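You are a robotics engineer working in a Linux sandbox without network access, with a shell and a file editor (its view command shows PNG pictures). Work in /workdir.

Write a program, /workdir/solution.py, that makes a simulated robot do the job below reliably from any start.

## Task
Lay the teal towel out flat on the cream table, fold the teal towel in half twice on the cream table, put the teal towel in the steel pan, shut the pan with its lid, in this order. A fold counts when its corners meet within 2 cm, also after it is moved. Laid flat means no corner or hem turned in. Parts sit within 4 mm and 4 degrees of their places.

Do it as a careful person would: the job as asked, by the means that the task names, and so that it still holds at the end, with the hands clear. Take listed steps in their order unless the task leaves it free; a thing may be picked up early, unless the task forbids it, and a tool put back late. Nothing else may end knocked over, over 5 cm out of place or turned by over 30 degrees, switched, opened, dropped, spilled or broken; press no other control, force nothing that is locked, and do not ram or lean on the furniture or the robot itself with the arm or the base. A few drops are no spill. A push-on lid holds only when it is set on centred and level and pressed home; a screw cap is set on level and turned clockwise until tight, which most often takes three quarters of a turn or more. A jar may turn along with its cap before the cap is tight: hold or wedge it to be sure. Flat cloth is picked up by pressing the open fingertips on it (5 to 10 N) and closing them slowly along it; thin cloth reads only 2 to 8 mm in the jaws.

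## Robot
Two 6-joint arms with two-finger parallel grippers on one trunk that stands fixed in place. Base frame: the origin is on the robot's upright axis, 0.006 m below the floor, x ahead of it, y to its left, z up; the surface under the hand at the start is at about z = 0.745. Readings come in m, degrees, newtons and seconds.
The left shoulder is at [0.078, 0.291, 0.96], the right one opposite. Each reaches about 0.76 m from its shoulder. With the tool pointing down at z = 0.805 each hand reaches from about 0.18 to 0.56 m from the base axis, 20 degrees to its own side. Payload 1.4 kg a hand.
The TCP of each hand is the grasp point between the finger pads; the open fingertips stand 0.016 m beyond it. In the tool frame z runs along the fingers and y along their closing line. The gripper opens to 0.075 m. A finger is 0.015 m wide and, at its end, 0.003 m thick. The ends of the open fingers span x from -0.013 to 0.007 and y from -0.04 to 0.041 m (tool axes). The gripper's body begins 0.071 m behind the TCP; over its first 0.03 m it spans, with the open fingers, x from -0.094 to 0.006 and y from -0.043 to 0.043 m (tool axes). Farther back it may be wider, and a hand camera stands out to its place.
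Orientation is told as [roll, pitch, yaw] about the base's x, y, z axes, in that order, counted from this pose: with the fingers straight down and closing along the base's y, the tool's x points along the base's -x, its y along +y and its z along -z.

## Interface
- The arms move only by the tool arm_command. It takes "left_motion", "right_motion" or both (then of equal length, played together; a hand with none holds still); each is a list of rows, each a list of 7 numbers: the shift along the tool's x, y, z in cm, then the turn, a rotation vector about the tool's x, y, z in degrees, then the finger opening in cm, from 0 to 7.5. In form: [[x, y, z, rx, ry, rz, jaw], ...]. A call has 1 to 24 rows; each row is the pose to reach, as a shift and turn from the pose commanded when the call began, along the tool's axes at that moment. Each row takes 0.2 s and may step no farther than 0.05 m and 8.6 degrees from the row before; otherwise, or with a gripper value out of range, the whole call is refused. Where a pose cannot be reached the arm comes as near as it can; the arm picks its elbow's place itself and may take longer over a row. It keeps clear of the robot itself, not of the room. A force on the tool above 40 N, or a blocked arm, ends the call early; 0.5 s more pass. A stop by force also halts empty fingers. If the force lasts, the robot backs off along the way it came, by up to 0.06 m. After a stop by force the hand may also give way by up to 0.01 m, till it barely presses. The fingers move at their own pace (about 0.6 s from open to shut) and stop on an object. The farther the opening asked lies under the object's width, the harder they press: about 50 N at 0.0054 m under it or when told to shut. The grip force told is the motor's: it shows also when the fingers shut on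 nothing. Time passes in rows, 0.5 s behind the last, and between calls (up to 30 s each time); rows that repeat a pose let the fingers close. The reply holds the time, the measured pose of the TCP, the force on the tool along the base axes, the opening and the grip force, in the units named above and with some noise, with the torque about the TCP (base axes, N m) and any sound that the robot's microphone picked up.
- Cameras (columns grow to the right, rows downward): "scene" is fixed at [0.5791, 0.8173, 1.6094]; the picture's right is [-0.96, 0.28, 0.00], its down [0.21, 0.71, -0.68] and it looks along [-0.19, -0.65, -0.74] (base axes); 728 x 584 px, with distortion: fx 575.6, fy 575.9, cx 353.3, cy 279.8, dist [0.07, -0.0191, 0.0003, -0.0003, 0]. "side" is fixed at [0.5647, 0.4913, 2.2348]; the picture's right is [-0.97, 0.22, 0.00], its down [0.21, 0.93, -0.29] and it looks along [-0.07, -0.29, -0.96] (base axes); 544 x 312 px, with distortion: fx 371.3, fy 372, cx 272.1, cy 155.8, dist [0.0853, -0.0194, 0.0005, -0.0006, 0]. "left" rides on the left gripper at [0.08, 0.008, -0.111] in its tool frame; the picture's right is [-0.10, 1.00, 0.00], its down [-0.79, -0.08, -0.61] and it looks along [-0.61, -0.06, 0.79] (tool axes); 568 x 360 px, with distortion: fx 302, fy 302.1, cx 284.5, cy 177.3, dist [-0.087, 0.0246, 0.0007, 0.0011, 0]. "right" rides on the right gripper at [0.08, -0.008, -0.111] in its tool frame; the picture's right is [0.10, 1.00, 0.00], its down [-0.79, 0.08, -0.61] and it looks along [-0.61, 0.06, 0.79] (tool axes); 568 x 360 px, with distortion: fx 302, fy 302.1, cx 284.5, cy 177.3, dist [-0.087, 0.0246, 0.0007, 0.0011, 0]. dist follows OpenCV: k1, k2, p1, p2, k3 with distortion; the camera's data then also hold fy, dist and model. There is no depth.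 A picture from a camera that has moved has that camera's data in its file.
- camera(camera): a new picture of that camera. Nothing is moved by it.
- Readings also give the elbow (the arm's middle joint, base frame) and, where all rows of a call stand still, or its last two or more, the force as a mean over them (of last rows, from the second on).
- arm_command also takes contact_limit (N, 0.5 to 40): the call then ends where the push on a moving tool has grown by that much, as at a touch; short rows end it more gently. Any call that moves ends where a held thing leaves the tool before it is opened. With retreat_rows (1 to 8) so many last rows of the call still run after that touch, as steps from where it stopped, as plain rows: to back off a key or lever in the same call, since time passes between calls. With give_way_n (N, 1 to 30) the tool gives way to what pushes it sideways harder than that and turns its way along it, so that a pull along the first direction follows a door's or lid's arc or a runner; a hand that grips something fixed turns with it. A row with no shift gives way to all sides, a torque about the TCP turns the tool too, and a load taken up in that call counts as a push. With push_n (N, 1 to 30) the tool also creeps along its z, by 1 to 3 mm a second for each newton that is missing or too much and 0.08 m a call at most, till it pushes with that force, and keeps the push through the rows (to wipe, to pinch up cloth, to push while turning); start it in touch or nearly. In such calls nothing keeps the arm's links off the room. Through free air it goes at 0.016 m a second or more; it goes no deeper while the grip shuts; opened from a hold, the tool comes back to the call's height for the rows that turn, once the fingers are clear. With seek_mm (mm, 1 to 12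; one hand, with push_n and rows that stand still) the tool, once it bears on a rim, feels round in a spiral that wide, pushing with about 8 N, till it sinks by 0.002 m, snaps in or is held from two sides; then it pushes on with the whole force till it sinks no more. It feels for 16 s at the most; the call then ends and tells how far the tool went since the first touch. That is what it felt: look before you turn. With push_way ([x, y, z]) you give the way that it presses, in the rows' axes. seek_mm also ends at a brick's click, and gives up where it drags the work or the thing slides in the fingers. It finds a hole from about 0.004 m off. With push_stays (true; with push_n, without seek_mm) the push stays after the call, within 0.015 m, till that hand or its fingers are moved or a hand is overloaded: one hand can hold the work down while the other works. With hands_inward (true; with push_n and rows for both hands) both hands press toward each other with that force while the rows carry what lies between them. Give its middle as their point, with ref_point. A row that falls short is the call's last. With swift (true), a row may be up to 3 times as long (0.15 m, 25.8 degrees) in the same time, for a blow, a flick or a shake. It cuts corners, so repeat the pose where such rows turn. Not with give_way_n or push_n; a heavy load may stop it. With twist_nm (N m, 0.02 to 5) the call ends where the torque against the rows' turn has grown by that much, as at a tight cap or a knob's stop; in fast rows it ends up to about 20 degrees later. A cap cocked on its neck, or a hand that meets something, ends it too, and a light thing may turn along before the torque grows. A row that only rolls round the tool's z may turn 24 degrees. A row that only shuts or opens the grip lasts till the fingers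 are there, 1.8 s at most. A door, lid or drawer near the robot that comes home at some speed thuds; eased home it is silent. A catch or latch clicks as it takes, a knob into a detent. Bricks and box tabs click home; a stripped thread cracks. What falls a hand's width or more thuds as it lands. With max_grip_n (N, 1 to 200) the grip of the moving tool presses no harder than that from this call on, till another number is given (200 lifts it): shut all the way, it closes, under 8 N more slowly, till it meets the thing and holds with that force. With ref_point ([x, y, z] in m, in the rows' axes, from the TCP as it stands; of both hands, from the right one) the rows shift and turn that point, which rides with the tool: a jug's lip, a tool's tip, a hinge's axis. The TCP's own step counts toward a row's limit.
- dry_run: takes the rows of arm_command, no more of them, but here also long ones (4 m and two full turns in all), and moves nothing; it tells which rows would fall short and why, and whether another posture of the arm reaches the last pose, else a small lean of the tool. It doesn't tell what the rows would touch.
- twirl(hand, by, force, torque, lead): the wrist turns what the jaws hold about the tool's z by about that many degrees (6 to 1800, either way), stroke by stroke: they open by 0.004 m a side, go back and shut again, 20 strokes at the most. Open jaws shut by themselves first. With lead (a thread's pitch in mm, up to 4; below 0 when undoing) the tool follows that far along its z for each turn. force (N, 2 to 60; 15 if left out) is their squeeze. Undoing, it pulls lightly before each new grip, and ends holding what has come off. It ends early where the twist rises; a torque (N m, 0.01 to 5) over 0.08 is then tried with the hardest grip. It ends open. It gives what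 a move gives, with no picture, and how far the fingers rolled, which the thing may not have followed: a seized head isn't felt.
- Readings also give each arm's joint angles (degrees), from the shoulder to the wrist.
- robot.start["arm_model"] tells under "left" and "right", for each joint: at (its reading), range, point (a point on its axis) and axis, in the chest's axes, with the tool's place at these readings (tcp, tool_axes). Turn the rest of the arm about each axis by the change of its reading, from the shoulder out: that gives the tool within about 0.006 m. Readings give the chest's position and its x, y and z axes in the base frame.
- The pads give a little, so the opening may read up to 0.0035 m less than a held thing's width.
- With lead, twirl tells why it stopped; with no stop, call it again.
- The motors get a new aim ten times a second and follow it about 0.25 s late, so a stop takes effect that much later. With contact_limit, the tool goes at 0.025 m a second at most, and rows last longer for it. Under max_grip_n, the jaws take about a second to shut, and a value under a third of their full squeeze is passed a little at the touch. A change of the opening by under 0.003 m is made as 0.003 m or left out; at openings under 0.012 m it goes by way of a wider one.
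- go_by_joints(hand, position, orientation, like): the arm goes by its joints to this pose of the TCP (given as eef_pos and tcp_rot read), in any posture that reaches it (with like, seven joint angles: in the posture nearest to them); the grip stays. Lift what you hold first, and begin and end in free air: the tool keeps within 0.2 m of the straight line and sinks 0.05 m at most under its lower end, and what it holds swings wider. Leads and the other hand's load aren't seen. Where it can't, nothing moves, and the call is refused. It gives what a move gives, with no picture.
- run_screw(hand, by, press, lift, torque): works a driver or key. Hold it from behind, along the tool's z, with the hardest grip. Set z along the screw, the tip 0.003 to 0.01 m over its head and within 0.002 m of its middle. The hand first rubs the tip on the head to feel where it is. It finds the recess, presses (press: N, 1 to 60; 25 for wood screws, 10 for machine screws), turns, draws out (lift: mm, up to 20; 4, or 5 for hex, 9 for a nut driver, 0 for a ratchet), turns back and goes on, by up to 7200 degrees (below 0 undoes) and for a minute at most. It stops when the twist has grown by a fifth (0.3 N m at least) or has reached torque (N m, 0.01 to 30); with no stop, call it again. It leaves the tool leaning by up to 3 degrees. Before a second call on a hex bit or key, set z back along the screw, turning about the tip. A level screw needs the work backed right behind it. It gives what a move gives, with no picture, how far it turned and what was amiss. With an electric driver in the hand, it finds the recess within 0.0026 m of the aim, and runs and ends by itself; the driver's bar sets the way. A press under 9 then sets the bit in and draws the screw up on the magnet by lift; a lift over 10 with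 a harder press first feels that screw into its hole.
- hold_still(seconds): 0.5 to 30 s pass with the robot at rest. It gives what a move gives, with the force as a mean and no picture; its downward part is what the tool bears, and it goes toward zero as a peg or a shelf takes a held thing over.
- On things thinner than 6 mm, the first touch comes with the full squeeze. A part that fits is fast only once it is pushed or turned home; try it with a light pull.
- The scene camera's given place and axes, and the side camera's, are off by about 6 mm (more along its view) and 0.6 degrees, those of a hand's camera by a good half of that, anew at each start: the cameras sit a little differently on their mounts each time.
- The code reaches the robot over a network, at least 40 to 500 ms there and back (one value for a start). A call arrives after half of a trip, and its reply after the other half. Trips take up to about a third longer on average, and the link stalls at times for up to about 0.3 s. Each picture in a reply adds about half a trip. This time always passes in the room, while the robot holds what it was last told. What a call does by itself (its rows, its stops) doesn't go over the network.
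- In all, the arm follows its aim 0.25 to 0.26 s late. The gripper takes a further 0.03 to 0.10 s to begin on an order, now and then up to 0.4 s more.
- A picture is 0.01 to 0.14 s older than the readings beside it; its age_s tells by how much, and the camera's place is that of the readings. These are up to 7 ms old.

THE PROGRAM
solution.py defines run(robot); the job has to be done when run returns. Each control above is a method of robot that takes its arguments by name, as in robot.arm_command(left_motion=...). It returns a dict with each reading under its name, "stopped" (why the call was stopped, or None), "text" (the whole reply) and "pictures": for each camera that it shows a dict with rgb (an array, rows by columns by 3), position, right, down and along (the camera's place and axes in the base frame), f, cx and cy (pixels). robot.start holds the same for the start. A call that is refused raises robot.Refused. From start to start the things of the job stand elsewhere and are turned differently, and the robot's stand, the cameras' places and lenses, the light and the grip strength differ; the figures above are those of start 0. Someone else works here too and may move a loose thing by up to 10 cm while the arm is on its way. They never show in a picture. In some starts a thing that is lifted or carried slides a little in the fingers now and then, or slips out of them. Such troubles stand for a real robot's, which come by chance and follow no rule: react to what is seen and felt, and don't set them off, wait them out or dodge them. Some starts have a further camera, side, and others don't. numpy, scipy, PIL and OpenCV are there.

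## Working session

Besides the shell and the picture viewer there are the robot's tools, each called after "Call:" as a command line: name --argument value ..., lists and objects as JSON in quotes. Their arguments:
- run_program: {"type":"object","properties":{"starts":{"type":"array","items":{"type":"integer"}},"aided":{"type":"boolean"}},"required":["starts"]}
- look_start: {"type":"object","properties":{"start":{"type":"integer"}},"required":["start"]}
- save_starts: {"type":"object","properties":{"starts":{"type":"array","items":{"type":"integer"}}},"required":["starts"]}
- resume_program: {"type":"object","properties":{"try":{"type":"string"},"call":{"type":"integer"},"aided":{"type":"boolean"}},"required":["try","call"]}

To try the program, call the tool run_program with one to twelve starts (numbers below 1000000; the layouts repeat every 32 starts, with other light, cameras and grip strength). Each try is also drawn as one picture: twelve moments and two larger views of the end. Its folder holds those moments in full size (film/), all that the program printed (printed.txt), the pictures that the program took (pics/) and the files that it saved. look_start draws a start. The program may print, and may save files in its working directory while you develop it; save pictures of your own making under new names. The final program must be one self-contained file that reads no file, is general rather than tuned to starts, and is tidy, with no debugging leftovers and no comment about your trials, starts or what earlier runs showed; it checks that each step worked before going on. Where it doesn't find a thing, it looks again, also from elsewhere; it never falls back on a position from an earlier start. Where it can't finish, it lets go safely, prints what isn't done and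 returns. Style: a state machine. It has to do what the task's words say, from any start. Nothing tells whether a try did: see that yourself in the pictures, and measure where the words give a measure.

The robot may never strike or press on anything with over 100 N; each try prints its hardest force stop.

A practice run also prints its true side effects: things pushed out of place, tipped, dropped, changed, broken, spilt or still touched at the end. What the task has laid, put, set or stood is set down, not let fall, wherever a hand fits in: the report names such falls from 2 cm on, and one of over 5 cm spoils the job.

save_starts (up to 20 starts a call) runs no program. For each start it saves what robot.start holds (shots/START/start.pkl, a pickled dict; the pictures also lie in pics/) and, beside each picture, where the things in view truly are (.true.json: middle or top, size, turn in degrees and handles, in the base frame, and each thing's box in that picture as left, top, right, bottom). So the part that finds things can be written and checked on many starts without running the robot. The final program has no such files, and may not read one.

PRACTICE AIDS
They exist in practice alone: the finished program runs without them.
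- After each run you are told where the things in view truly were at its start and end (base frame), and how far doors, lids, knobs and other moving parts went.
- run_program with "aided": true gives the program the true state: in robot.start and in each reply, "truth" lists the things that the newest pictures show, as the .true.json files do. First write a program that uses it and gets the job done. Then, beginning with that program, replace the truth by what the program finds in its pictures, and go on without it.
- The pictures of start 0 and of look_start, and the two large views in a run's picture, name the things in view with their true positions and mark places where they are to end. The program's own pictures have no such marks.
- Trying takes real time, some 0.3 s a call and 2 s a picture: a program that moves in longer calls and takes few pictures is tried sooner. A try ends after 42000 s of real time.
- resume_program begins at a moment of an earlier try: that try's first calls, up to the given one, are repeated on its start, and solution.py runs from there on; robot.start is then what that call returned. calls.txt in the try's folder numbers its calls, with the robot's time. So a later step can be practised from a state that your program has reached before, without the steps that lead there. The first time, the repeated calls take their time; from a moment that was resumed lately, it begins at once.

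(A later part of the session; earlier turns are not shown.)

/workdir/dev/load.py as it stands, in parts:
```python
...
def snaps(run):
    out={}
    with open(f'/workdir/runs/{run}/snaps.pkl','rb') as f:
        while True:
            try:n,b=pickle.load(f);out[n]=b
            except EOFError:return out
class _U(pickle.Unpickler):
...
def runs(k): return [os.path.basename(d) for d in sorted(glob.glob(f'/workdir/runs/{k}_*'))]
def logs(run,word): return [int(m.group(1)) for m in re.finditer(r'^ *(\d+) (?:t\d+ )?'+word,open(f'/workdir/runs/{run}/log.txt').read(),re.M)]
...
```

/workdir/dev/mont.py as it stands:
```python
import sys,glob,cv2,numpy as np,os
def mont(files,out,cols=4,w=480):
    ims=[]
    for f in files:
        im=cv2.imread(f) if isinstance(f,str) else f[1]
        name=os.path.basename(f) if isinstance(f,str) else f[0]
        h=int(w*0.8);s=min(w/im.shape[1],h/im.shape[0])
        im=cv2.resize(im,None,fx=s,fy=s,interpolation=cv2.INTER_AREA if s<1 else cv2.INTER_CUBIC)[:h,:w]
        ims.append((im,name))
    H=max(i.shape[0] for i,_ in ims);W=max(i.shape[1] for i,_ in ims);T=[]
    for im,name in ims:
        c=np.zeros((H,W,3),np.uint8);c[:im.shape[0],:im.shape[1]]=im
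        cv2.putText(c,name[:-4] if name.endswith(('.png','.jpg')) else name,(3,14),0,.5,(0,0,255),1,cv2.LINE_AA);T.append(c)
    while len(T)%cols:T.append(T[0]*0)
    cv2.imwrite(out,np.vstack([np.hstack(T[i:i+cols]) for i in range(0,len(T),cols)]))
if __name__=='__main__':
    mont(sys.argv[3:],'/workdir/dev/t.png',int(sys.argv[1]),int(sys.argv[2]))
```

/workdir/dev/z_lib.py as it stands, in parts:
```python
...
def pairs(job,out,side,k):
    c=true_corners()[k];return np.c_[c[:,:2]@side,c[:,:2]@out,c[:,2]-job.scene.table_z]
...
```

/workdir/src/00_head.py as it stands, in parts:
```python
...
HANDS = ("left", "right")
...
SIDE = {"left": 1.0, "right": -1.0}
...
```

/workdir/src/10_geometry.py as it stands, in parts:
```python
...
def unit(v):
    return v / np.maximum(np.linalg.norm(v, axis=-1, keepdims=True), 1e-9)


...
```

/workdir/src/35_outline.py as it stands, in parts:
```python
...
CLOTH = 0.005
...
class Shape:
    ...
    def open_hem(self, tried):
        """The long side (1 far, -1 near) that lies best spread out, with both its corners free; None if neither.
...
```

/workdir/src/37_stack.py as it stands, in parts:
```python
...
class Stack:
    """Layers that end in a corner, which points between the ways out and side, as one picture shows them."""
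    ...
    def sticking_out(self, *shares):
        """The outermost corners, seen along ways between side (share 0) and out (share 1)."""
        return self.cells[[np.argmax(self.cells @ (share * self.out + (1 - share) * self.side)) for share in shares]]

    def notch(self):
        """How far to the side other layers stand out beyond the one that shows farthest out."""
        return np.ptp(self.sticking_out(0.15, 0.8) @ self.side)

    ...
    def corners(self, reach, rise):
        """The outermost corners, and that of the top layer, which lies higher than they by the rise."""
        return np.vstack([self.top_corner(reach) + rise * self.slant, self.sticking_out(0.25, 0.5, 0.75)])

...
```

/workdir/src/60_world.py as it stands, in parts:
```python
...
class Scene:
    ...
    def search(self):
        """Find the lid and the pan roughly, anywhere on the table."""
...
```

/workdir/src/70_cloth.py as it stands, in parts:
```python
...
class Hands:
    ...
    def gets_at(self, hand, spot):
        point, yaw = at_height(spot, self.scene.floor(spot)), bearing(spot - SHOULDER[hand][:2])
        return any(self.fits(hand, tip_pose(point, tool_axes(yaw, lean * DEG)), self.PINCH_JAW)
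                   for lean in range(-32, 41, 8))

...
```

```bash
cd /workdir && cat src/72_bundle.py src/37_stack.py src/35_outline.py
```

```text
# ---------------------------------------------------------------- handling the twice folded towel

@dataclass
class CornerGrip:
    """The fingers squeeze the open corner from both sides, which lines its layers up and keeps them together.

    The x axis of the towel's place points to the hems; the corner is at the left end (1) or at the right one (-1).
    """
    hand: str
    end: int
    facing: int  # 1 if the hand faces the way in which the corner points, else -1
    lean: float  # degrees

    def angle(self, place):
        return place.yaw + self.end * np.pi / 4

    def corner(self, place):
        return place.to_base(np.r_[TOWEL_HALF / 2 * [1, self.end], 0])

    def axes(self, angle, more_lean=0.0):
        return tool_axes(angle + np.pi * (self.facing < 0), self.facing * (self.lean + more_lean) * DEG)

    def pose(self, place, depth=0.028):
        """The open fingertips stand just beside the towel; on its edges they would miss the lowest layer."""
        return tip_pose(self.corner(place) - at_height(depth * heading(self.angle(place)), 0),
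                        self.axes(self.angle(place)))

    def dragged(self, place, distance, aside):
        """Where the towel ends if the corner is drawn at that angle from its diagonal; it swings in behind."""
        way = bearing(self.corner(place) - place.p) + aside
        turned = level_pose(place.p, place.p[2], place.yaw + aside * (1 - np.exp(-distance / 0.25)))
        return turned.shifted(self.corner(place) - self.corner(turned) + at_height(distance * heading(way), 0))


class Bundle:
    """Carrying the twice folded towel."""

    # The fingertips on their way down to a place: across, along, height, and their twist in degrees.
    # The towel trails in over the rim, and the last pull goes across; else a corner would stay tucked under.
    LANDING = np.array([(0.015, -0.13, 0.3, 10), (0.015, -0.13, 0.17, 10),
                        (-0.005, -0.06, 0.142, 10), (-0.04, 0.02, 0.11, 15),
                        (-0.014, 0.045, 0.085, 18), (0.03, 0.071, 0.055, 11), (0.06, 0.092, 0.015, 0)])
    LIFTING = np.array([(0.052, 0.08, 0.06), (0.025, 0.05, 0.15), (0, 0.02, 0.28)])
    FULL, RELEASE_JAW, DRAG_DEPTH = 0.009, 0.06, 0.053

    def __init__(self, body, scene, hands):
        self.body, self.scene, self.hands = body, scene, hands
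        self.squeeze = 15  # newtons, no more than it takes: a hard grip leaves the corner crumpled

    def grips(self, hand, end, place):
        """The most upright grip that can be made facing either way."""
        for facing in (1, -1):
            options = (CornerGrip(hand, end, facing, lean) for lean in sorted(range(-15, 31, 5), key=abs))
            yield from itertools.islice((grip for grip in options if self.hands.fits(hand, grip.pose(place), JAW_OPEN)),
                                        1)

    def poses(self, grip, place, rows, lean=0):
        return [self.body.reaching_pose(grip.hand, place.to_base([x, grip.end * y, z]),
                                        grip.axes(grip.angle(place) + grip.end * twist * DEG, lean))
                for x, y, z, twist in rows]

    def landing(self, grip, goal):
        """How far the hand has to depart from the best way of laying the towel down there, and its poses."""
        for lean in sorted(range(-50, 51, 5), key=abs):
            with suppress(StepFailed):
                last = self.poses(grip, goal, self.LANDING[-1:], lean)[0]
                if self.scene.gap_to_things(last.shifted(-0.012 * UP), self.RELEASE_JAW) > 0.004:
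                    departure = length(turn_vector(grip.pose(goal).axes.T @ last.axes)) / DEG
                    return (departure + abs(grip.lean),
                            self.poses(grip, goal, [self.LANDING[0], *refined(self.LANDING)], lean))
        return np.inf, None

    def stower(self):
        return self.scene.nearer_hand(self.scene.places["pan"].p)

    def plan(self, grips):
        """The best of these grips, the place in the pan and the poses that lay the towel there, or None."""
        pan = self.scene.places["pan"]
        goals = [level_pose(pan.p, pan.p[2], pan.yaw + half_turn) for half_turn in (0, np.pi)]
        options = [(*self.landing(grip, goal), grip, goal) for grip, goal in itertools.product(grips, goals)]
        cost, poses, grip, goal = min(options, key=lambda option: option[0], default=(np.inf,) * 4)
        return (grip, goal, poses) if cost < 75 else None

    def plan_drag(self, end, place):
        """The grip with which a hand draws the towel to where the stower can take it, and the place where it ends."""
        stower, options = self.stower(), []
        grips = [grip for hand in (OTHER[stower], stower) for grip in self.grips(hand, end, place)]
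        for grip, distance, aside in itertools.product(grips, np.arange(0.05, 0.36, 0.02),
                                                       np.arange(-60, 61, 15) * DEG):
            goal = grip.dragged(place, distance, aside)
            room = self.scene.room_at(border(goal.p, goal.yaw, TOWEL_HALF / 2)).min()
            if room > 0.005 and self.hands.fits(grip.hand, grip.pose(goal, self.DRAG_DEPTH), 0.025):
                cost = distance + 0.05 * abs(aside) + 8 * max(0.0, 0.025 - room)
                options += [(cost - 5 * spare, grip, goal, grip.dragged(place, distance - spare, aside))
                            for spare in (0.03, 0.012, 0)]
        for _, grip, goal, short in sorted(options, key=lambda option: option[0]):
            if all(self.plan(self.grips(stower, end, near)) for near in (short, goal)):
                return grip, goal
        raise StepFailed("the folded towel lies out of reach")

    def take(self, grip, place):
        """Get hold of all four layers; gives the towel's place as seen from close by."""
        hands, out, expected = self.hands, heading(grip.angle(place)), grip.corner(place)[:2]
        self.body.travel({OTHER[grip.hand]: rest_posture(OTHER[grip.hand], 30 * DEG)})
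        corner = hands.hover(grip.hand, grip.pose(place), 2.5 * CLOTH, walls=False).square_corner(out, expected)
        place = place.shifted(at_height(corner - expected, 0))
        hands.press(grip.hand, [(grip.pose(place), jaw) for jaw in np.linspace(JAW_OPEN, 0, 13)], (4, 10), self.squeeze)
        dbg_end("took", grip, place)
        return place

    def let_go(self, grip):
        """Open the fingers, and pat down the ridge that they have made."""
        body, hand = self.body, grip.hand
        self.hands.put_down({hand: np.zeros(2)}, 0.015, self.RELEASE_JAW)
        over = body.aimed_pose(hand)
        pat = over.shifted(at_height(-0.008 * grip.facing * heading(body.yaw(hand)),
                                     self.scene.table_z + 0.012 - over.to_base(TIP)[2]))
        body.move({hand: [(pose, 0.02) for pose in (over, over, pat, pat, pat, over)]}, 0.3)

    def drag(self, grip, place, goal):
        """Draw the towel along under the fingertips, which moves all its layers alike."""
        start, end = (grip.pose(spot, self.DRAG_DEPTH).shifted(UP * 0.002) for spot in (place, goal))
        self.body.travel({OTHER[grip.hand]: rest_posture(OTHER[grip.hand], 30 * DEG)})
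        self.body.go_to(grip.hand, start.shifted(UP * 0.06), 0.025)
        self.hands.guide({grip.hand: [start.towards(end, share) for share in (0, *np.linspace(0, 1, 8), 1)]
                          + [end.shifted(UP * 0.09)]}, 0.25)
        dbg_end("off", grip, goal)

    def lift(self, grip, place, over):
        """Raise the towel from its place, and swing it to that pose."""
        hand = grip.hand
        self.hands.carry({hand: place.to_base(self.LIFTING * [1, grip.end, 1])}, 0.4)
        postures = np.linspace(self.body.aimed_posture(hand), posture_for(hand, over), 10)[1:]
        self.hands.guide({hand: [forward(hand, posture)[0] for posture in postures]}, 0.4)

    def lay(self, grip, poses):
        self.hands.guide({grip.hand: poses}, 0.4)
        dbg("laid", self.body.opening(grip.hand))
        self.let_go(grip)


# ---------------------------------------------------------------- measuring a fold

def spread(points):
    """The largest distance between any two points."""
    return length(points[:, None] - points).max()


class Stack:
    """Layers that end in a corner, which points between the ways out and side, as one picture shows them."""

    CELL, MARGIN, CLEAR_STEP = 0.001, 0.025, 0.06

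    def __init__(self, picture, z, near, out, side, radius=0.05):
        inward = np.arange(-self.MARGIN, 0.075, self.CELL)
        self.out, self.side = out, side
        self.corner = Outline([picture], z, near, radius + 0.07).corner(out + side, near, radius)
        self.grid = self.corner - inward[:, None, None] * side - inward[None, :, None] * out
        pixels = picture.project(at_height(self.grid, z))
        self.cloth, self.grey = sample(picture.towel, pixels) > 0.5, sample(picture.grey, pixels)
        self.cells = self.grid[ndimage.binary_erosion(self.cloth)]
        self.slant = (picture.camera.p[:2] - self.corner) / (picture.camera.p[2] - z)
        if len(self.cells) < 1000:
            raise StepFailed("the towel isn't where it was expected")

    def sticking_out(self, *shares):
        """The outermost corners, seen along ways between side (share 0) and out (share 1)."""
        return self.cells[[np.argmax(self.cells @ (share * self.out + (1 - share) * self.side)) for share in shares]]

    def notch(self):
        """How far to the side other layers stand out beyond the one that shows farthest out."""
        return np.ptp(self.sticking_out(0.15, 0.8) @ self.side)

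    def top_corner(self, reach):
        """Where the top layer's edges meet, no farther in than that; each shows as a step up from its shadow."""
        score = (self.last_edges(self.cloth, self.grey) + 0.02) * (self.last_edges(self.cloth.T, self.grey.T).T + 0.02)
        score /= 1 + (length(self.grid - self.corner) / 0.03) ** 2
        count = round((self.MARGIN + reach) / self.CELL)
        return self.grid[np.unravel_index(score[:count, :count].argmax(), (count, count))]

    def corners(self, reach, rise):
        """The outermost corners, and that of the top layer, which lies higher than they by the rise."""
        return np.vstack([self.top_corner(reach) + rise * self.slant, self.sticking_out(0.25, 0.5, 0.75)])

    def last_edges(self, cloth, grey):
        """For each cell, how clearly an edge runs down its column from there, with no other edge farther in."""
        step = np.roll(grey, -2, axis=1) - np.roll(grey, 1, axis=1)
        step -= np.maximum(ndimage.median_filter(step, (3, 13)), 0)
        step = np.where(np.roll(cloth, 3, axis=1), step / self.CLEAR_STEP, 1.0)
        step = np.clip(np.where(cloth, step, 0), -1.5, 1.5)
        lines = np.max([np.mean([np.roll(step, (-down, -round(slant * down)), axis=(0, 1)) for down in range(2, 24)],
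                                axis=0)
                        for slant in np.arange(-0.3, 0.31, 0.075)], axis=0)
        lines = np.interp(lines, (0.2, 0.7, 1.5), (0, 0.8, 1))
        lines[:, 72:] = 0
        return lines * (1 - np.max([np.roll(lines, -shift, axis=1) for shift in range(7, 28)], axis=0))


# ---------------------------------------------------------------- finding the towel

CLOTH = 0.005


class Outline:
    """Where the towel covers a level plane, as some pictures show it."""

    CELL = 0.002

    def __init__(self, pictures, z, centre, reach, whole=False, beside=None):
        """With whole, only the largest patch counts. With beside, the pan's place, what it mirrors is left out."""
        self.grid = plan_grid(centre, 0, reach, self.CELL)
        teal = np.zeros(self.grid.shape[:2], bool)
        bare = surely_bare = teal if beside is None else outside(beside, OUTER_HALF, self.grid) < 0
        for picture in pictures:
            pixels = picture.project(at_height(self.grid, z))
            covered = sample(picture.towel, pixels) > 0.5
            free = ~covered & (sample(cv2.dilate(picture.hidden, disc(4)), pixels, 1.0) == 0)
            teal, bare = teal | covered, bare | free
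            surely_bare = surely_bare | free & (sample(picture.tealness, pixels) < 0.2)
        teal &= ~surely_bare
        bare &= ~teal
        labels, _ = ndimage.label(cv2.dilate(teal.astype(np.uint8), disc(3)))
        sizes = np.bincount(labels[teal], minlength=labels.max() + 1)
        self.mask = teal & (sizes[labels] >= max(60, sizes.max() * whole))
        self.cells = self.grid[self.mask]
        self.rim = self.grid[self.mask & ndimage.binary_dilation(bare & ~ndimage.binary_fill_holes(self.mask))]
        self.cut_off = self.grid[self.mask & ndimage.binary_dilation(~teal & ~bare, iterations=2)]
        self.area = len(self.cells) * self.CELL ** 2
        if len(self.rim) < 10:
            raise StepFailed("the towel wasn't seen")

    def around(self, point, radius):
        return self.cells[length(self.cells - point[:2]) < radius]

    def corner(self, out, near=None, radius=0.06):
        """The point that sticks out farthest that way."""
        cells = self.cells if near is None else self.around(near, radius)
        if len(cells) < 40:
            raise StepFailed("the towel isn't where it was expected")
        reach = cells @ unit(out)
        return cells[reach > reach.max() - 0.003].mean(axis=0) + 0.002 * unit(out)

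    def square_corner(self, out, near):
        """The point of a right angle that just holds both edges, a few centimetres from the corner."""
        tip = self.corner(out, near)
        band = self.around(tip, 0.08) - tip
        band = band[np.abs(band @ out + 0.03) < 0.01]
        return tip + sum(normal * np.percentile(band @ normal, 99) / 2
                         for normal in (out + leftward(out), out - leftward(out)))

    def tip(self, out, near=None, radius=0.07):
        """A corner, and the way in which it points."""
        for _ in range(2):
            near, radius = self.corner(out, near, radius), 0.045
            out = unit(near - self.around(near, radius).mean(axis=0))
        return near, out

    def angle_at(self, corner, radius=0.04):
        return 2 * len(self.around(corner, radius)) * (self.CELL / radius) ** 2

    def edge(self, out, near):
        """Where the towel ends, going that way through a point."""
        aside, ahead = ((self.cells - near) @ np.column_stack([leftward(out), out])).T
        ahead = ahead[(np.abs(aside) < 0.01) & (np.abs(ahead) < 0.06)]
        if len(ahead) < 20:
            raise StepFailed("the towel isn't where it was expected")
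        return near + out * np.sort(ahead)[-5]


class Shape:
    """An outline taken as a rectangle. Its corners go by (1 far or -1 near, 1 left or -1 right)."""

    def __init__(self, outline, yaw):
        self.outline = outline
        centre, size, angle = cv2.minAreaRect((1000 * outline.cells).astype(np.float32))
        self.centre, self.size = np.array(centre) / 1000, np.sort(size) / 1000
        self.yaw = yaw + wrap((angle + 90 * (size[0] > size[1])) * DEG - yaw, np.pi)
        self.across, self.along = heading(self.yaw), leftward(heading(self.yaw))
        self.corners = {(i, j): outline.corner(i * self.across + j * self.along)
                        for i, j in ((1, 1), (-1, 1), (-1, -1), (1, -1))}
        self.angles = {key: outline.angle_at(corner) for key, corner in self.corners.items()}
        ring = np.array(list(self.corners.values()))
        following = np.roll(ring, -1, axis=0)
        self.widths, self.lengths = length(following - ring).reshape(2, 2).T
        self.raggedness = np.percentile(segment_distance(outline.rim[:, None], ring, following).min(axis=1), 99)

    def is_neat(self, folds):
        """Whether this is the towel lying flat, after so many folds. Only the far corners are then its own."""
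        widths, lengths, area, bluntness, raggedness = (
            ((0.278, 0.32), (0.425, 0.475), 0.124, 122 * DEG, 0.018),
            ((0.105, 0.175), (0.42, 0.49), 0.06, 132 * DEG, 0.03),
            ((0.124, 0.167), (0.19, 0.256), 0.028, 140 * DEG, 0.0175))[folds]
        own = [angle for (side, _), angle in self.angles.items() if side == 1 or not folds]
        return (widths[0] < min(self.widths) and self.size[0] < widths[1] and self.outline.area > area
                and lengths[0] < min(self.lengths) and self.size[1] < lengths[1]
                and max(own) < bluntness and self.raggedness < raggedness)

    def open_hem(self, tried):
        """The long side (1 far, -1 near) that lies best spread out, with both its corners free; None if neither.

        A side counts as worse for each time that it has been tried.
        """
        blunt = (58 if self.outline.area > 0.12 else 36) * DEG

        def flaw(side):
            span = length(self.corners[side, 1] - self.corners[side, -1])
            return max(abs(span - 0.44) / 0.05, *(abs(self.angles[side, j] - 92 * DEG) / blunt for j in (1, -1)))

        sides = [side for side in (-1, 1) if flaw(side) < 1 and tried.count(side) < 2 and self.outline.area > 0.085]
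        return min(sides, key=lambda side: flaw(side) + 0.6 * tried.count(side), default=None)


def line_up(picture, fixed, centre):
    """Shift a hand camera's place until its picture shows the towel where that of the fixed camera does."""
    cell, most = 0.003, 8
    grid = at_height(plan_grid(centre, 0, 0.4, cell), centre[2])
    seen, known = (np.float32(np.where(sample(p.towel, p.project(grid)) > 0.5, 1,
                                       -1.0 * (sample(p.hidden, p.project(grid), 1.0) == 0)))
                   for p in (picture, fixed))
    shifts = plan_grid((0, 0), 0, most + 0.1, 1).reshape(-1, 2).round()
    scores = cv2.matchTemplate(known, seen[most:-most, most:-most], cv2.TM_CCORR).ravel() - 30 * length(shifts)
    picture.camera = picture.camera.shifted(at_height(cell * shifts[scores.argmax()], 0))
    return picture


def hem_contrast(picture, z, start, end):
    """How clearly a hem that lies on other cloth shows, roughly along this line."""
    cloth = np.where(cv2.erode(picture.towel, disc(2)) > 0, picture.grey, np.float32(np.nan))
    share, across = np.linspace(0, 1, 50)[:, None, None], leftward(unit(end - start))
    best = 0.0
    for slant in np.arange(-0.03, 0.031, 0.002):
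        aside = np.arange(-0.04, 0.04, 0.001)[:, None] + slant * (share - 0.5)
        strip = sample(cloth, picture.project(at_height(start + share * (end - start) + aside * across, z)), np.nan)
        dips = np.nan_to_num(np.clip(strip[:, :-6] + strip[:, 6:] - 2 * strip[:, 3:-3], -0.25, 0.25))
        best = max(best, dips.mean(axis=0).max())
    return best
```

```bash
cd /workdir && cat dev/t143.py dev/load.py && cat dev/t147.py && cat dev/var.py dev/job.py && ls runs | tail -30
```

```text
exec(open('/workdir/dev/load.py').read())
import inspect
src=open('src/80_job.py').read();a=src.index('    def plan_second_fold');b=src.index('    def fold_again')
import textwrap
exec(textwrap.dedent(src[a:b]).replace('(self)','(self,H)').replace('product(HANDS,','product([H],').replace('for _, grip','for c, grip').replace('return grip, out, corner, tilt','return f"c{c:.0f} l{grip.lean/DEG:.0f} t{tilt} {taker[0]} d{1000*length(corner-corners[1,-grip.end]):.0f}"'))
for k in sys.argv[1:]:
  for run in runs(k):
    N=logs(run,'FOLD_AGAIN');s=run.replace('start','')
    if N:
        job,_=job_at(run,N[0],R=type('R',(),{})())
        for h in HANDS:
            try:s+=f' | {h[0]} '+plan_second_fold(job,h)
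            except StepFailed: s+=f' | {h[0]} -'
    N=logs(run,'stow Corner')
    if N:
        job,_=job_at(run,N[0],R=type('R',(),{})());B=job.bundle;pan=job.scene.places['pan']
        for g in B.grips(B.stower(),job.end,job.laid):
            s+=f' || e{g.end} f{g.facing} l{g.lean} '+','.join(f"{B.landing(g,level_pose(pan.p,pan.p[2],pan.yaw+t))[0]:.0f}" for t in (0,np.pi))
    print(s,flush=True)
import glob,pickle,json,sys,time
sys.path.insert(0,'/workdir/dev')
from mont import mont
for f in sorted(glob.glob('/workdir/src/*.py')): exec(compile(open(f).read(),f,'exec'))
np.set_printoptions(precision=3,suppress=True,linewidth=200)
SHOTS=sorted(int(f.split('/')[-1]) for f in glob.glob('/workdir/shots/*'))
def shot(s):
    d=pickle.load(open(f'/workdir/shots/{s}/start.pkl','rb'))
    t=json.load(open(f'/workdir/shots/{s}/pics/000_scene.true.json'))['things']
    return d,{x['name'].split()[-1]:x for x in t}
def rpose(d,h): return Pose(np.array(d[h+'_eef_pos']),Rotation.from_euler('xyz',d[h+'_tcp_rot'],degrees=True).as_matrix()@TOOL_DOWN)
def calls(run):
    out=[]
    with open(f'/workdir/runs/{run}/calls.pkl','rb') as f:
        while True:
            try: out.append(pickle.load(f))
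            except EOFError: return out
def decode(r):
    r=dict(r);r['pictures']={k:dict(v,rgb=cv2.imdecode(v['rgb'],1)) for k,v in r['pictures'].items()};return r
class Replay:
    class Refused(Exception):pass
    def __init__(s,run):
        s.c=calls(run);s.n=0;s.truth={};s.start=s.get(0)
    def get(s,n):
        r=decode(s.c[n][2])
        for x in r.get('truth') or []: s.truth[x['name'].split()[-1]]=x
        return r
    def __getattr__(s,name):
        def call(**kw):
            s.n+=1;assert s.c[s.n][0]==name,(s.n,name);return s.get(s.n)
        return call
def picture_at(R,b,n):
    k=n
    while 'left_eef_pos' not in R.c[k][2]:k-=1
    b.readings=R.c[k][2];R.n=n-1;p=b.look(R.c[n][1]['camera']);p.n=n;p.readings=b.readings;return p
import io,zlib,os,re
def snaps(run):
    out={}
    with open(f'/workdir/runs/{run}/snaps.pkl','rb') as f:
        while True:
            try:n,b=pickle.load(f);out[n]=b
            except EOFError:return out
class _U(pickle.Unpickler):
    def persistent_load(s,k): return s.R if k=='ROBOT' else globals()[k]
def job_at(run,n,R=None):
    S=snaps(run);k=max(x for x in S if x<=n);u=_U(io.BytesIO(zlib.decompress(S[k])));u.R=R or Replay(run);u.R.n=k;return u.load(),u.R
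def runs(k): return [os.path.basename(d) for d in sorted(glob.glob(f'/workdir/runs/{k}_*'))]
def logs(run,word): return [int(m.group(1)) for m in re.finditer(r'^ *(\d+) (?:t\d+ )?'+word,open(f'/workdir/runs/{run}/log.txt').read(),re.M)]
def pics(R,b,lo,hi): return [picture_at(R,b,n) for n in range(lo,hi+1) if R.c[n][0]=='camera']
dbg=dbg_lid=dbg_shape=dbg_end=lambda *a:None
exec(open('/workdir/dev/load.py').read())
def S(d):
    if d: s=Stack.__new__(Stack);s.__dict__=d;return s
rows=[]
for name,C,a,low in pickle.load(open('dev/pairs.pkl','rb')):
    a,low=S(a),S(low);d=1000*(C[1,:2]-C[0,:2])@a.side;c=1000*a.corners(.024,CLOTH/2)@a.side
    rows.append((d,f"{d:+.0f}: s{c[1:].max()-c[0]:.0f} l{c[0]-c[1:].min():.0f} "+('/'.join(f"{1000*np.ptp(low.sticking_out(.15,x)@a.side):.0f}" for x in (.6,.7,.8)) if low else '-')))
print(' | '.join(r[1] for r in sorted(rows)))
MAX_T=2400
def after(job,name,nxt):
    global MAX_T
    if name=='fold_once' and ROBOT.t<2200: MAX_T=max(MAX_T,ROBOT.t+450)
    if nxt is State.FETCH_LID and not job.stowed and ROBOT.t<2400: MAX_T=max(MAX_T,ROBOT.t+300)
    if nxt is State.GRAB and ROBOT.t>2050: MAX_T=0
    return nxt

# ======== job harness
import io as _io
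JOB=None
def dbg(*a): print('    ',ROBOT.n,*[np.round(x,4).tolist() if isinstance(x,(np.ndarray,float)) else x for x in a])
def mm(v): return np.round(np.asarray(v,float)*1000).astype(int).tolist()
def true_corners(): return np.array(TRUTH['towel']['own_corners']) if 'towel' in TRUTH else np.zeros((4,3))
def truth_line():
    if 'towel' not in TRUTH: return ''
    c=true_corners()-UP*JOB.scene.table_z;d=length(c[:,None,:2]-c[None,:,:2])
    if d.max()<.08: JOB.z4=c[:,2];k=np.argsort(c[:,2]);return f"GAP {d.max()*1000:.0f} {mm(c[k]-np.r_[c[:,:2].mean(0),0])} at {mm(c[:,:2].mean(0))}"
    if max(d[1,2],d[0,3])<.06: return f"gaps {mm((c[1]-c[2])*np.sign(c[1,2]-c[2,2]))} {mm((c[0]-c[3])*np.sign(c[0,2]-c[3,2]))} at {mm(c[[1,0]])}"
    return f"open {TRUTH['towel']['lies_open']} {mm(c)}"
def err(name,place):
    if name not in TRUTH: return f"{name} {mm(place.p)} {place.yaw/DEG:.1f}"
    T=TRUTH[name];c=np.array(T.get('centre') or T['top']);h={'lid':.02,'pan':.03,'table':0}[name]
    return f"{name} err {mm(place.to_base([0,0,h])-c)} {wrap(place.yaw/DEG-T['yaw']-90*(name=='table'),180):.1f}"
def dbg_lid(tag,place,share,guess): dbg(tag,err('lid',place),f"tilt {np.arccos(min(1,place.axes[2,2]))/DEG:.1f}/{TRUTH.get('lid',{}).get('tilt')} share {share:.2f} z {mm(place.p[2]-JOB.scene.table_z)} guess",err('lid',guess))
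def dbg_shape(s): dbg('shape',mm(s.centre),f'yaw {s.yaw/DEG:.0f} area {s.outline.area:.3f}','size',mm(s.size),'w',mm(s.widths),'l',mm(s.lengths),'ang',[round(a/DEG) for a in s.angles.values()],'rag',mm(s.raggedness),'|',truth_line())
def dbg_end(tag,grip,place):
    o=f"o{JOB.body.opening(grip.hand)*1000:.1f}"
    if 'towel' not in TRUTH: return dbg(tag,o)
    ROBOT.camera(camera=grip.hand);c=place.from_base(true_corners())*[1,grip.end,1];c=c[np.argsort(c[:,2])];d=c-np.r_[c[:,:2].mean(0),0]
    dbg(tag,o,f"GAP {spread(d[:,:2])*1000:.0f}",mm(d),*([mm(place.from_base(np.array(TRUTH['towel']['corners']))*[1,grip.end,1]),mm(TRUTH['towel']['top_z']-place.p[2])] if tag=='off' else []))
def dbg_final():
    if 'lid' in TRUTH: L,P=TRUTH['lid'],TRUTH['pan'];dbg('LID',mm(np.array(L['centre'])-P['centre']),wrap(L['yaw']-P['yaw'],180),'tilt',L['tilt'],truth_line())
class _P(_pk.Pickler):
    def persistent_id(s,o):
        if o is ROBOT: return 'ROBOT'
        if isinstance(o,type) and globals().get(o.__name__) is o and o.__module__==Job.__module__: return o.__name__
class _U(_pk.Unpickler):
    def persistent_load(s,k): return globals()[k]
def snapshot(job):
    import zlib
    for p in job.body.lenses.values(): p.rgb=p.hidden=None
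    f=_io.BytesIO();o=job.shape and job.shape.outline
    if o: keep=o.grid,o.mask;o.grid=o.mask=None
    _P(f).dump(job)
    if o: o.grid,o.mask=keep
    with open('snaps.pkl','ab') as g: _pk.dump((ROBOT.n,zlib.compress(f.getvalue())),g)
def _wrap(name):
    fn=getattr(Job,name)
    def go(self):
        if name in globals().get('STOP_AT',()) or ROBOT.t>globals().get('MAX_T',1500): print(ROBOT.n,'stop at',name);snapshot(self);return State.DONE
        snapshot(self);print(ROBOT.n,f't{ROBOT.t:.0f}',name.upper(),[round(self.body.opening(h)*1000,1) for h in HANDS if self.body.jaw[h]<.002] or '')
        try: nxt=fn(self)
        except StepFailed as e:
            print('   FAILED at',ROBOT.n,' < '.join(f'{f.name}:{f.lineno}' for f in _tb.extract_tb(e.__traceback__)[:0:-1]));raise
        if 'after' in globals(): nxt=after(self,name,nxt)
        if name=='calibrate': dbg(*[err(n,p) for n,p in self.scene.places.items()],err('table',self.scene.table))
        if name=='clear_site': dbg('site',mm(self.site.p[:2]),round(self.site.yaw/DEG),'lid gap',mm(outside(self.site,TOWEL_HALF,border(self.scene.places['lid'].p,self.scene.places['lid'].yaw,OUTER_HALF)).min()))
        if name in('grab','take_tail','take_flap','take_hem','unfold') and 'towel' in TRUTH:
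            ROBOT.camera(camera='scene');dbg('held',*[(h[0],int(length(true_corners()-self.body.tip(h)).argmin()),mm(length(true_corners()-self.body.tip(h)).min())) for h in HANDS if self.body.holds(h)])
        return nxt
    setattr(Job,name,go)
_loc=Scene.locate
def _locate(self,name,pictures):
    old=self.places[name];ok=_loc(self,name,pictures);share=refine_place(pictures,name,self.places[name],(2,))[1];moved=length(old.p-self.places[name].p)
    if self.table is None: return ok
    if not ok or share<.7 or moved>.008 or pictures[0].name!='scene': dbg('locate',pictures[0].name,ok,f'{share:.2f} moved',mm(moved),err(name,self.places[name]))
    return ok
Scene.locate=_locate
@logged
def run(robot):
    global JOB
    for s in State:
        if hasattr(Job,s.name.lower()): _wrap(s.name.lower())
    if 'SNAP' in globals():
        import zlib
        JOB=_U(_io.BytesIO(zlib.decompress(SNAP))).load();JOB.body.wait(.5)
        if 'tweak' in globals(): tweak(JOB)
    else: JOB=Job(robot)
    JOB.run()

def dbg_rel(tag,v,seat):
    if 'lid' not in TRUTH: return dbg(tag,v)
    ROBOT.camera(camera='right');L,P=TRUTH['lid'],TRUTH['pan'];d=np.array(L['centre'])-P['centre']
    dbg(tag,v,f"{mm(d@seat.axes)} {wrap(L['yaw']-P['yaw'],180):.0f} t{L['tilt']}")

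def dbg_held(hand,out):
    if 'towel' not in TRUTH: return dbg('held2',JOB.body.opening(hand))
    c=true_corners()-JOB.body.tip(hand);ax=JOB.body.pose(hand).axes;k=np.argsort(length(c))
    if length(c[k[2]])>.1: k=k[:2];JOB.two=k[np.argsort(-c[k]@ax[:,2])]
    dbg('held2',f"o{JOB.body.opening(hand)*1000:.1f}",mm(-c[JOB.two]@ax))


def dbg_pair(corner,out,side,a,low):
    t=''
    if 'towel' in TRUTH:
        c=true_corners();c=c[np.argsort(length(c[:,:2]-corner))[:2]];c=c[np.argsort(c[:,2])][:,:2]-corner;t=mm(np.c_[c@side,c@out])
    dbg('pair',mm(a),low if low is None else mm(low),t)
def dbg_stack(v,shape,end,notch,low,crease):
    t=''
    if 'towel' in TRUTH:
        c=true_corners();c=c[np.argsort(c[:,2])][:,:2];d=c-c[:2].mean(0);t=f"true {mm(spread(c))} {mm(np.c_[d@shape.across,end*d@shape.along])}"
    dbg('stack',f"{mm(v)}n{mm(notch)}l{'-' if low is None else mm(low)}c{mm(crease)}",t)

def VARIANT(k=1): return round(abs(ROBOT.start['left_eef_pos'][0])*1e4)//k%2
121_start52
121_start73
121_start85
121_start9
122_start105
122_start137
122_start14
122_start20
122_start205
122_start73
122_start9
123_start105
123_start137
123_start2
123_start5
123_start52
123_start85
123_start9
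124_start2000
124_start2001
124_start2002
124_start2003
124_start2004
124_start2005
124_start2006
124_start2007
124_start2008
124_start2009
124_start2010
124_start2011
```

```bash
cd /workdir && cat > dev/t148.py <<'E'
exec(open('/workdir/dev/load.py').read())
rows=[]
for k in range(108,124):
  for run in runs(k):
    try: N=logs(run,'TAKE_HEM');S=snaps(run)
    except Exception: continue
    L=open(f'runs/{run}/log.txt').read()
    st=[(int(m.group(1)),m.group(2)) for m in re.finditer(r'^(\d+) t\d+ ([A-Z_]+)',L,re.M)]
    for n in N:
        try:
            u=_U(io.BytesIO(zlib.decompress(S[n])));u.R=type('R',(),{})();job=u.load()
            hem=job.shape.open_hem(job.hems)
            m=[]
            for hand in HANDS:
                out=unit(hem*job.shape.across+SIDE[hand]*job.shape.along);c=job.shape.corners[hem,SIDE[hand]]
                m.append(next((i for i in (0,10,20,30,40,50,60) if job.hands.gets_at(hand,c-i/1000*out)),99))
        except Exception as e: continue
        nx=[s for i,s in st if i>n and s not in('INSPECT','SMOOTH')][:2]
        rows.append((hem,max(m),'>'.join(nx)))
for k,v in sorted(Counter(rows).items()): print(k,v)
E
timeout 500 python3 dev/t148.py
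```

```text
(-1, 0, 'LAY_OUT') 1
(-1, 0, 'LAY_OUT>FOLD_ONCE') 16
(-1, 0, 'LAY_OUT>GRAB') 4
(-1, 0, 'LAY_OUT>TAKE_HEM') 5
(-1, 10, 'RECOVER>CLEAR_SITE') 1
(-1, 99, 'LAY_OUT>FOLD_ONCE') 1
(1, 0, 'LAY_OUT>FOLD_ONCE') 10
(1, 0, 'LAY_OUT>GRAB') 2
(1, 0, 'LAY_OUT>RECOVER') 4
(1, 0, 'LAY_OUT>TAKE_HEM') 8
(1, 0, 'RECOVER>CLEAR_SITE') 1
(1, 10, 'LAY_OUT>FOLD_ONCE') 2
(1, 10, 'LAY_OUT>RECOVER') 1
(1, 10, 'LAY_OUT>TAKE_HEM') 1
(1, 20, 'RECOVER>CLEAR_SITE') 1
(1, 30, 'LAY_OUT>FOLD_ONCE') 2
(1, 30, 'LAY_OUT>TAKE_HEM') 1
(1, 40, 'LAY_OUT>FOLD_ONCE') 2
(1, 40, 'RECOVER>CLEAR_SITE') 1
(1, 50, 'LAY_OUT>FOLD_ONCE') 1
```

```bash
cd /workdir && cat > dev/t149.py <<'E'
exec(open('/workdir/dev/load.py').read())
def S(d):
    if d: s=Stack.__new__(Stack);s.__dict__=d;return s
rows=[]
for name,C,a,low in pickle.load(open('dev/pairs.pkl','rb')):
    a,low=S(a),S(low);d=1000*(C[1,:2]-C[0,:2])@a.side;c=1000*a.corners(.024,CLOTH/2)@a.side
    n=1000*np.ptp(low.sticking_out(.15,.6)@a.side) if low else 0
    n8=1000*low.notch() if low else 0
    s=c[1:].max()-c[0]
    rows.append((d,n if n>4 else -s,n-s, n if n>s else -s,max(np.ptp(c),n),max(np.ptp(c),n8)))
R=np.array(rows);print(R.mean(0),R.std(0));print(np.corrcoef(R.T)[0]);print([(R[:,i]-R[:,0]).std() for i in (1,2,3)])
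for i in (4,5): print([(lo,hi,int(((abs(R[:,0])>=lo)&(abs(R[:,0])<hi)).sum()),int(((abs(R[:,0])>=lo)&(abs(R[:,0])<hi)&(R[:,i]>13.5)).sum())) for lo,hi in ((0,8),(8,11),(11,14),(14,17),(17,50))])
print(np.round(R[np.argsort(R[:,0])][:,[0,3]]).astype(int).tolist())
E
python3 dev/t149.py
```

```text
[-0.264 -0.914 -0.904 -1.106  6.751  7.822] [8.429 7.264 6.745 7.399 4.807 5.822]
[ 1.     0.895  0.866  0.828 -0.399 -0.172]
[np.float64(3.7664765583650497), np.float64(4.256466378520989), np.float64(4.746224234746074)]
[(0, 8, 85, 0), (8, 11, 17, 0), (11, 14, 12, 4), (14, 17, 6, 4), (17, 50, 5, 5)]
[(0, 8, 85, 1), (8, 11, 17, 3), (11, 14, 12, 4), (14, 17, 6, 5), (17, 50, 5, 5)]
[[-23, -21], [-22, -20], [-21, -20], [-17, -12], [-17, -16], [-17, -16], [-16, -15], [-16, -12], [-15, -12], [-14, -12], [-13, -11], [-13, -13], [-13, -10], [-12, -7], [-12, -11], [-12, -10], [-11, -7], [-11, -7], [-11, -11], [-10, -9], [-10, -10], [-10, -6], [-9, -9], [-9, -9], [-8, -4], [-8, -4], [-8, -8], [-7, -5], [-6, 2], [-6, -5], [-6, -8], [-6, -8], [-5, -4], [-5, -4], [-5, -4], [-5, -3], [-4, -2], [-4, -1], [-4, -3], [-4, 1], [-4, -2], [-4, -2], [-3, -3], [-3, 1], [-2, -1], [-2, 1], [-1, 1], [-1, 0], [-1, 0], [0, -1], [0, 1], [0, 1], [0, 2], [0, -12], [0, 0], [1, 2], [1, 2], [1, 1], [1, -1], [1, 2], [2, 0], [2, -2], [2, 2], [2, 3], [2, 2], [2, 1], [2, 0], [2, -2], [3, 0], [3, -4], [3, -1], [3, 3], [3, 3], [3, -11], [3, 4], [3, 4], [3, 0], [4, -2], [4, 0], [4, 5], [4, 0], [5, 0], [5, -1], [5, 5], [5, 5], [5, 6], [5, 5], [5, 6], [6, 6], [6, 8], [6, 7], [6, 7], [6, 6], [6, 5], [7, 7], [7, 9], [7, 8], [7, 7], [7, 7], [7, 7], [8, 8], [8, -1], [8, 7], [8, 3], [8, 8], [8, 8], [8, 9], [8, 7], [8, -2], [8, -11], [8, -11], [8, 10], [8, 9], [8, -2], [9, -6], [9, 8], [10, 9], [10, 10], [11, -3], [11, -1],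 [11, 13], [12, 10], [13, 14], [14, -2], [17, 8]]
```

```bash
cd /workdir && grep -h " stack " runs/11[3-9]_*/log.txt runs/12[0-3]_*/log.txt | python3 -c "
import sys,re
T=[];P=[]
for l in sys.stdin:
    m=re.search(r'stack (\d+)n(\d+)l(-|\d+)c\d+ true (\d+)',l)
    if not m: continue
    g,n,lo,t=m.groups()
    (P if lo=='-' else T).append((int(t),int(g),int(n),lo))
print(len(T),len(P))
print(' '.join(f'{t}:g{g}l{lo}' for t,g,n,lo in sorted(T)))
print(' '.join(f'{t}:g{g}n{n}' for t,g,n,lo in sorted(P)))
"; ls dev/t14*.py; cat dev/t146.py
```

```text
143 43
6:g12l3 8:g8l0 8:g13l3 8:g14l1 9:g15l4 10:g11l0 10:g14l8 11:g9l5 11:g11l1 11:g12l5 11:g13l1 11:g13l4 11:g16l7 12:g10l1 12:g10l6 12:g12l3 12:g17l7 13:g10l7 13:g11l11 13:g11l7 13:g12l5 13:g15l2 13:g15l9 13:g18l5 13:g19l6 13:g37l43 14:g11l0 14:g12l6 14:g13l7 14:g14l2 14:g14l10 14:g14l6 14:g15l0 14:g15l15 14:g15l16 14:g16l8 14:g16l8 14:g16l9 14:g17l10 14:g18l4 14:g18l5 14:g20l6 15:g12l2 15:g13l6 15:g13l7 15:g14l6 15:g15l4 15:g15l0 15:g15l4 15:g16l13 15:g16l2 15:g16l14 15:g16l8 15:g17l5 15:g19l11 15:g22l2 15:g23l3 16:g12l0 16:g14l12 16:g14l16 16:g15l7 16:g15l11 16:g15l9 16:g16l7 16:g16l12 16:g16l0 16:g16l4 16:g16l0 16:g17l10 16:g17l2 16:g17l3 16:g17l2 16:g17l5 16:g18l7 16:g19l6 16:g19l9 17:g13l16 17:g13l19 17:g13l8 17:g14l9 17:g14l4 17:g16l1 17:g16l1 17:g18l11 17:g18l8 17:g18l14 17:g20l10 17:g20l1 17:g21l6 18:g12l13 18:g13l1 18:g14l16 18:g15l4 18:g16l10 18:g16l4 18:g17l17 18:g17l8 18:g17l4 18:g17l2 18:g18l3 18:g18l10 18:g18l8 18:g19l10 18:g19l9 18:g21l1 18:g21l11 18:g22l1 19:g12l12 19:g14l16 19:g18l10 19:g18l7 19:g19l5 19:g19l2 19:g19l9 19:g19l9 19:g20l4 19:g20l16 19:g24l7 20:g15l12 20:g16l14 20:g18l1 20:g21l13 20:g25l3 20:g31l7 21:g15l11 21:g20l9 21:g22l2 22:g23l12 22:g24l7 23:g14l2 23:g15l2 23:g17l20 23:g20l12 23:g20l10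 23:g23l7 23:g23l12 23:g23l3 23:g24l52 23:g33l15 25:g25l0 37:g21l12 191:g3l10 191:g13l5
12:g12n4 12:g13n6 12:g27n0 13:g4n0 13:g9n3 13:g10n1 13:g13n5 13:g14n3 13:g15n11 14:g7n2 14:g16n1 14:g16n3 14:g22n4 15:g15n0 15:g18n2 16:g6n3 16:g12n7 16:g13n6 16:g14n6 16:g15n0 16:g17n5 16:g29n13 17:g13n1 17:g18n6 17:g18n13 17:g20n0 17:g25n0 18:g6n6 18:g18n2 18:g18n3 18:g18n4 18:g26n13 21:g20n10 22:g17n0 22:g19n3 23:g19n11 23:g22n12 23:g26n15 25:g12n1 26:g8n1 28:g26n7 29:g34n18 32:g32n1
dev/t14.py
dev/t140.py
dev/t141.py
dev/t142.py
dev/t143.py
dev/t144.py
dev/t145.py
dev/t146.py
dev/t147.py
dev/t148.py
dev/t149.py
exec(open('/workdir/dev/load.py').read())
D=[]
for k in sys.argv[1:]:
  for run in runs(k):
    T=open(f'runs/{run}/log.txt').read();R=None
    for m in re.finditer(r'(\d+) pair (\d+) (\w+) (\[.*\])',T):
        n=int(m[1]);job,R=job_at(run,n,R);b=job.body
        cams=[j for j in range(n-6,n+1) if R.c[j][0]=='camera'][-1 if m[3]=='None' else -2:]
        P=[job.scene.without_walls(picture_at(R,b,j)) for j in cams];end=int(SIDE[P[0].name]);c=job.shape.corners
        out=unit(c[1,end]-c[1,-end]);side=-end*leftward(out)
        C=np.array(R.truth['towel']['own_corners']);C=C[np.argsort(-C[:,:2]@out+3*C[:,2])[:2]];C=C[np.argsort(C[:,2])]
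        try:
            a=Stack(P[0],job.scene.table_z+.008,C[:,:2].mean(0),out,side);low=Stack(P[1],job.scene.table_z+.003,a.corner,out,side) if len(P)>1 else None
        except StepFailed: continue
        D.append((f"{run.replace('start','')}:{n}",C,a.__dict__,low and low.__dict__))
pickle.dump(D,open('dev/pairs.pkl','wb'));print(len(D))
```

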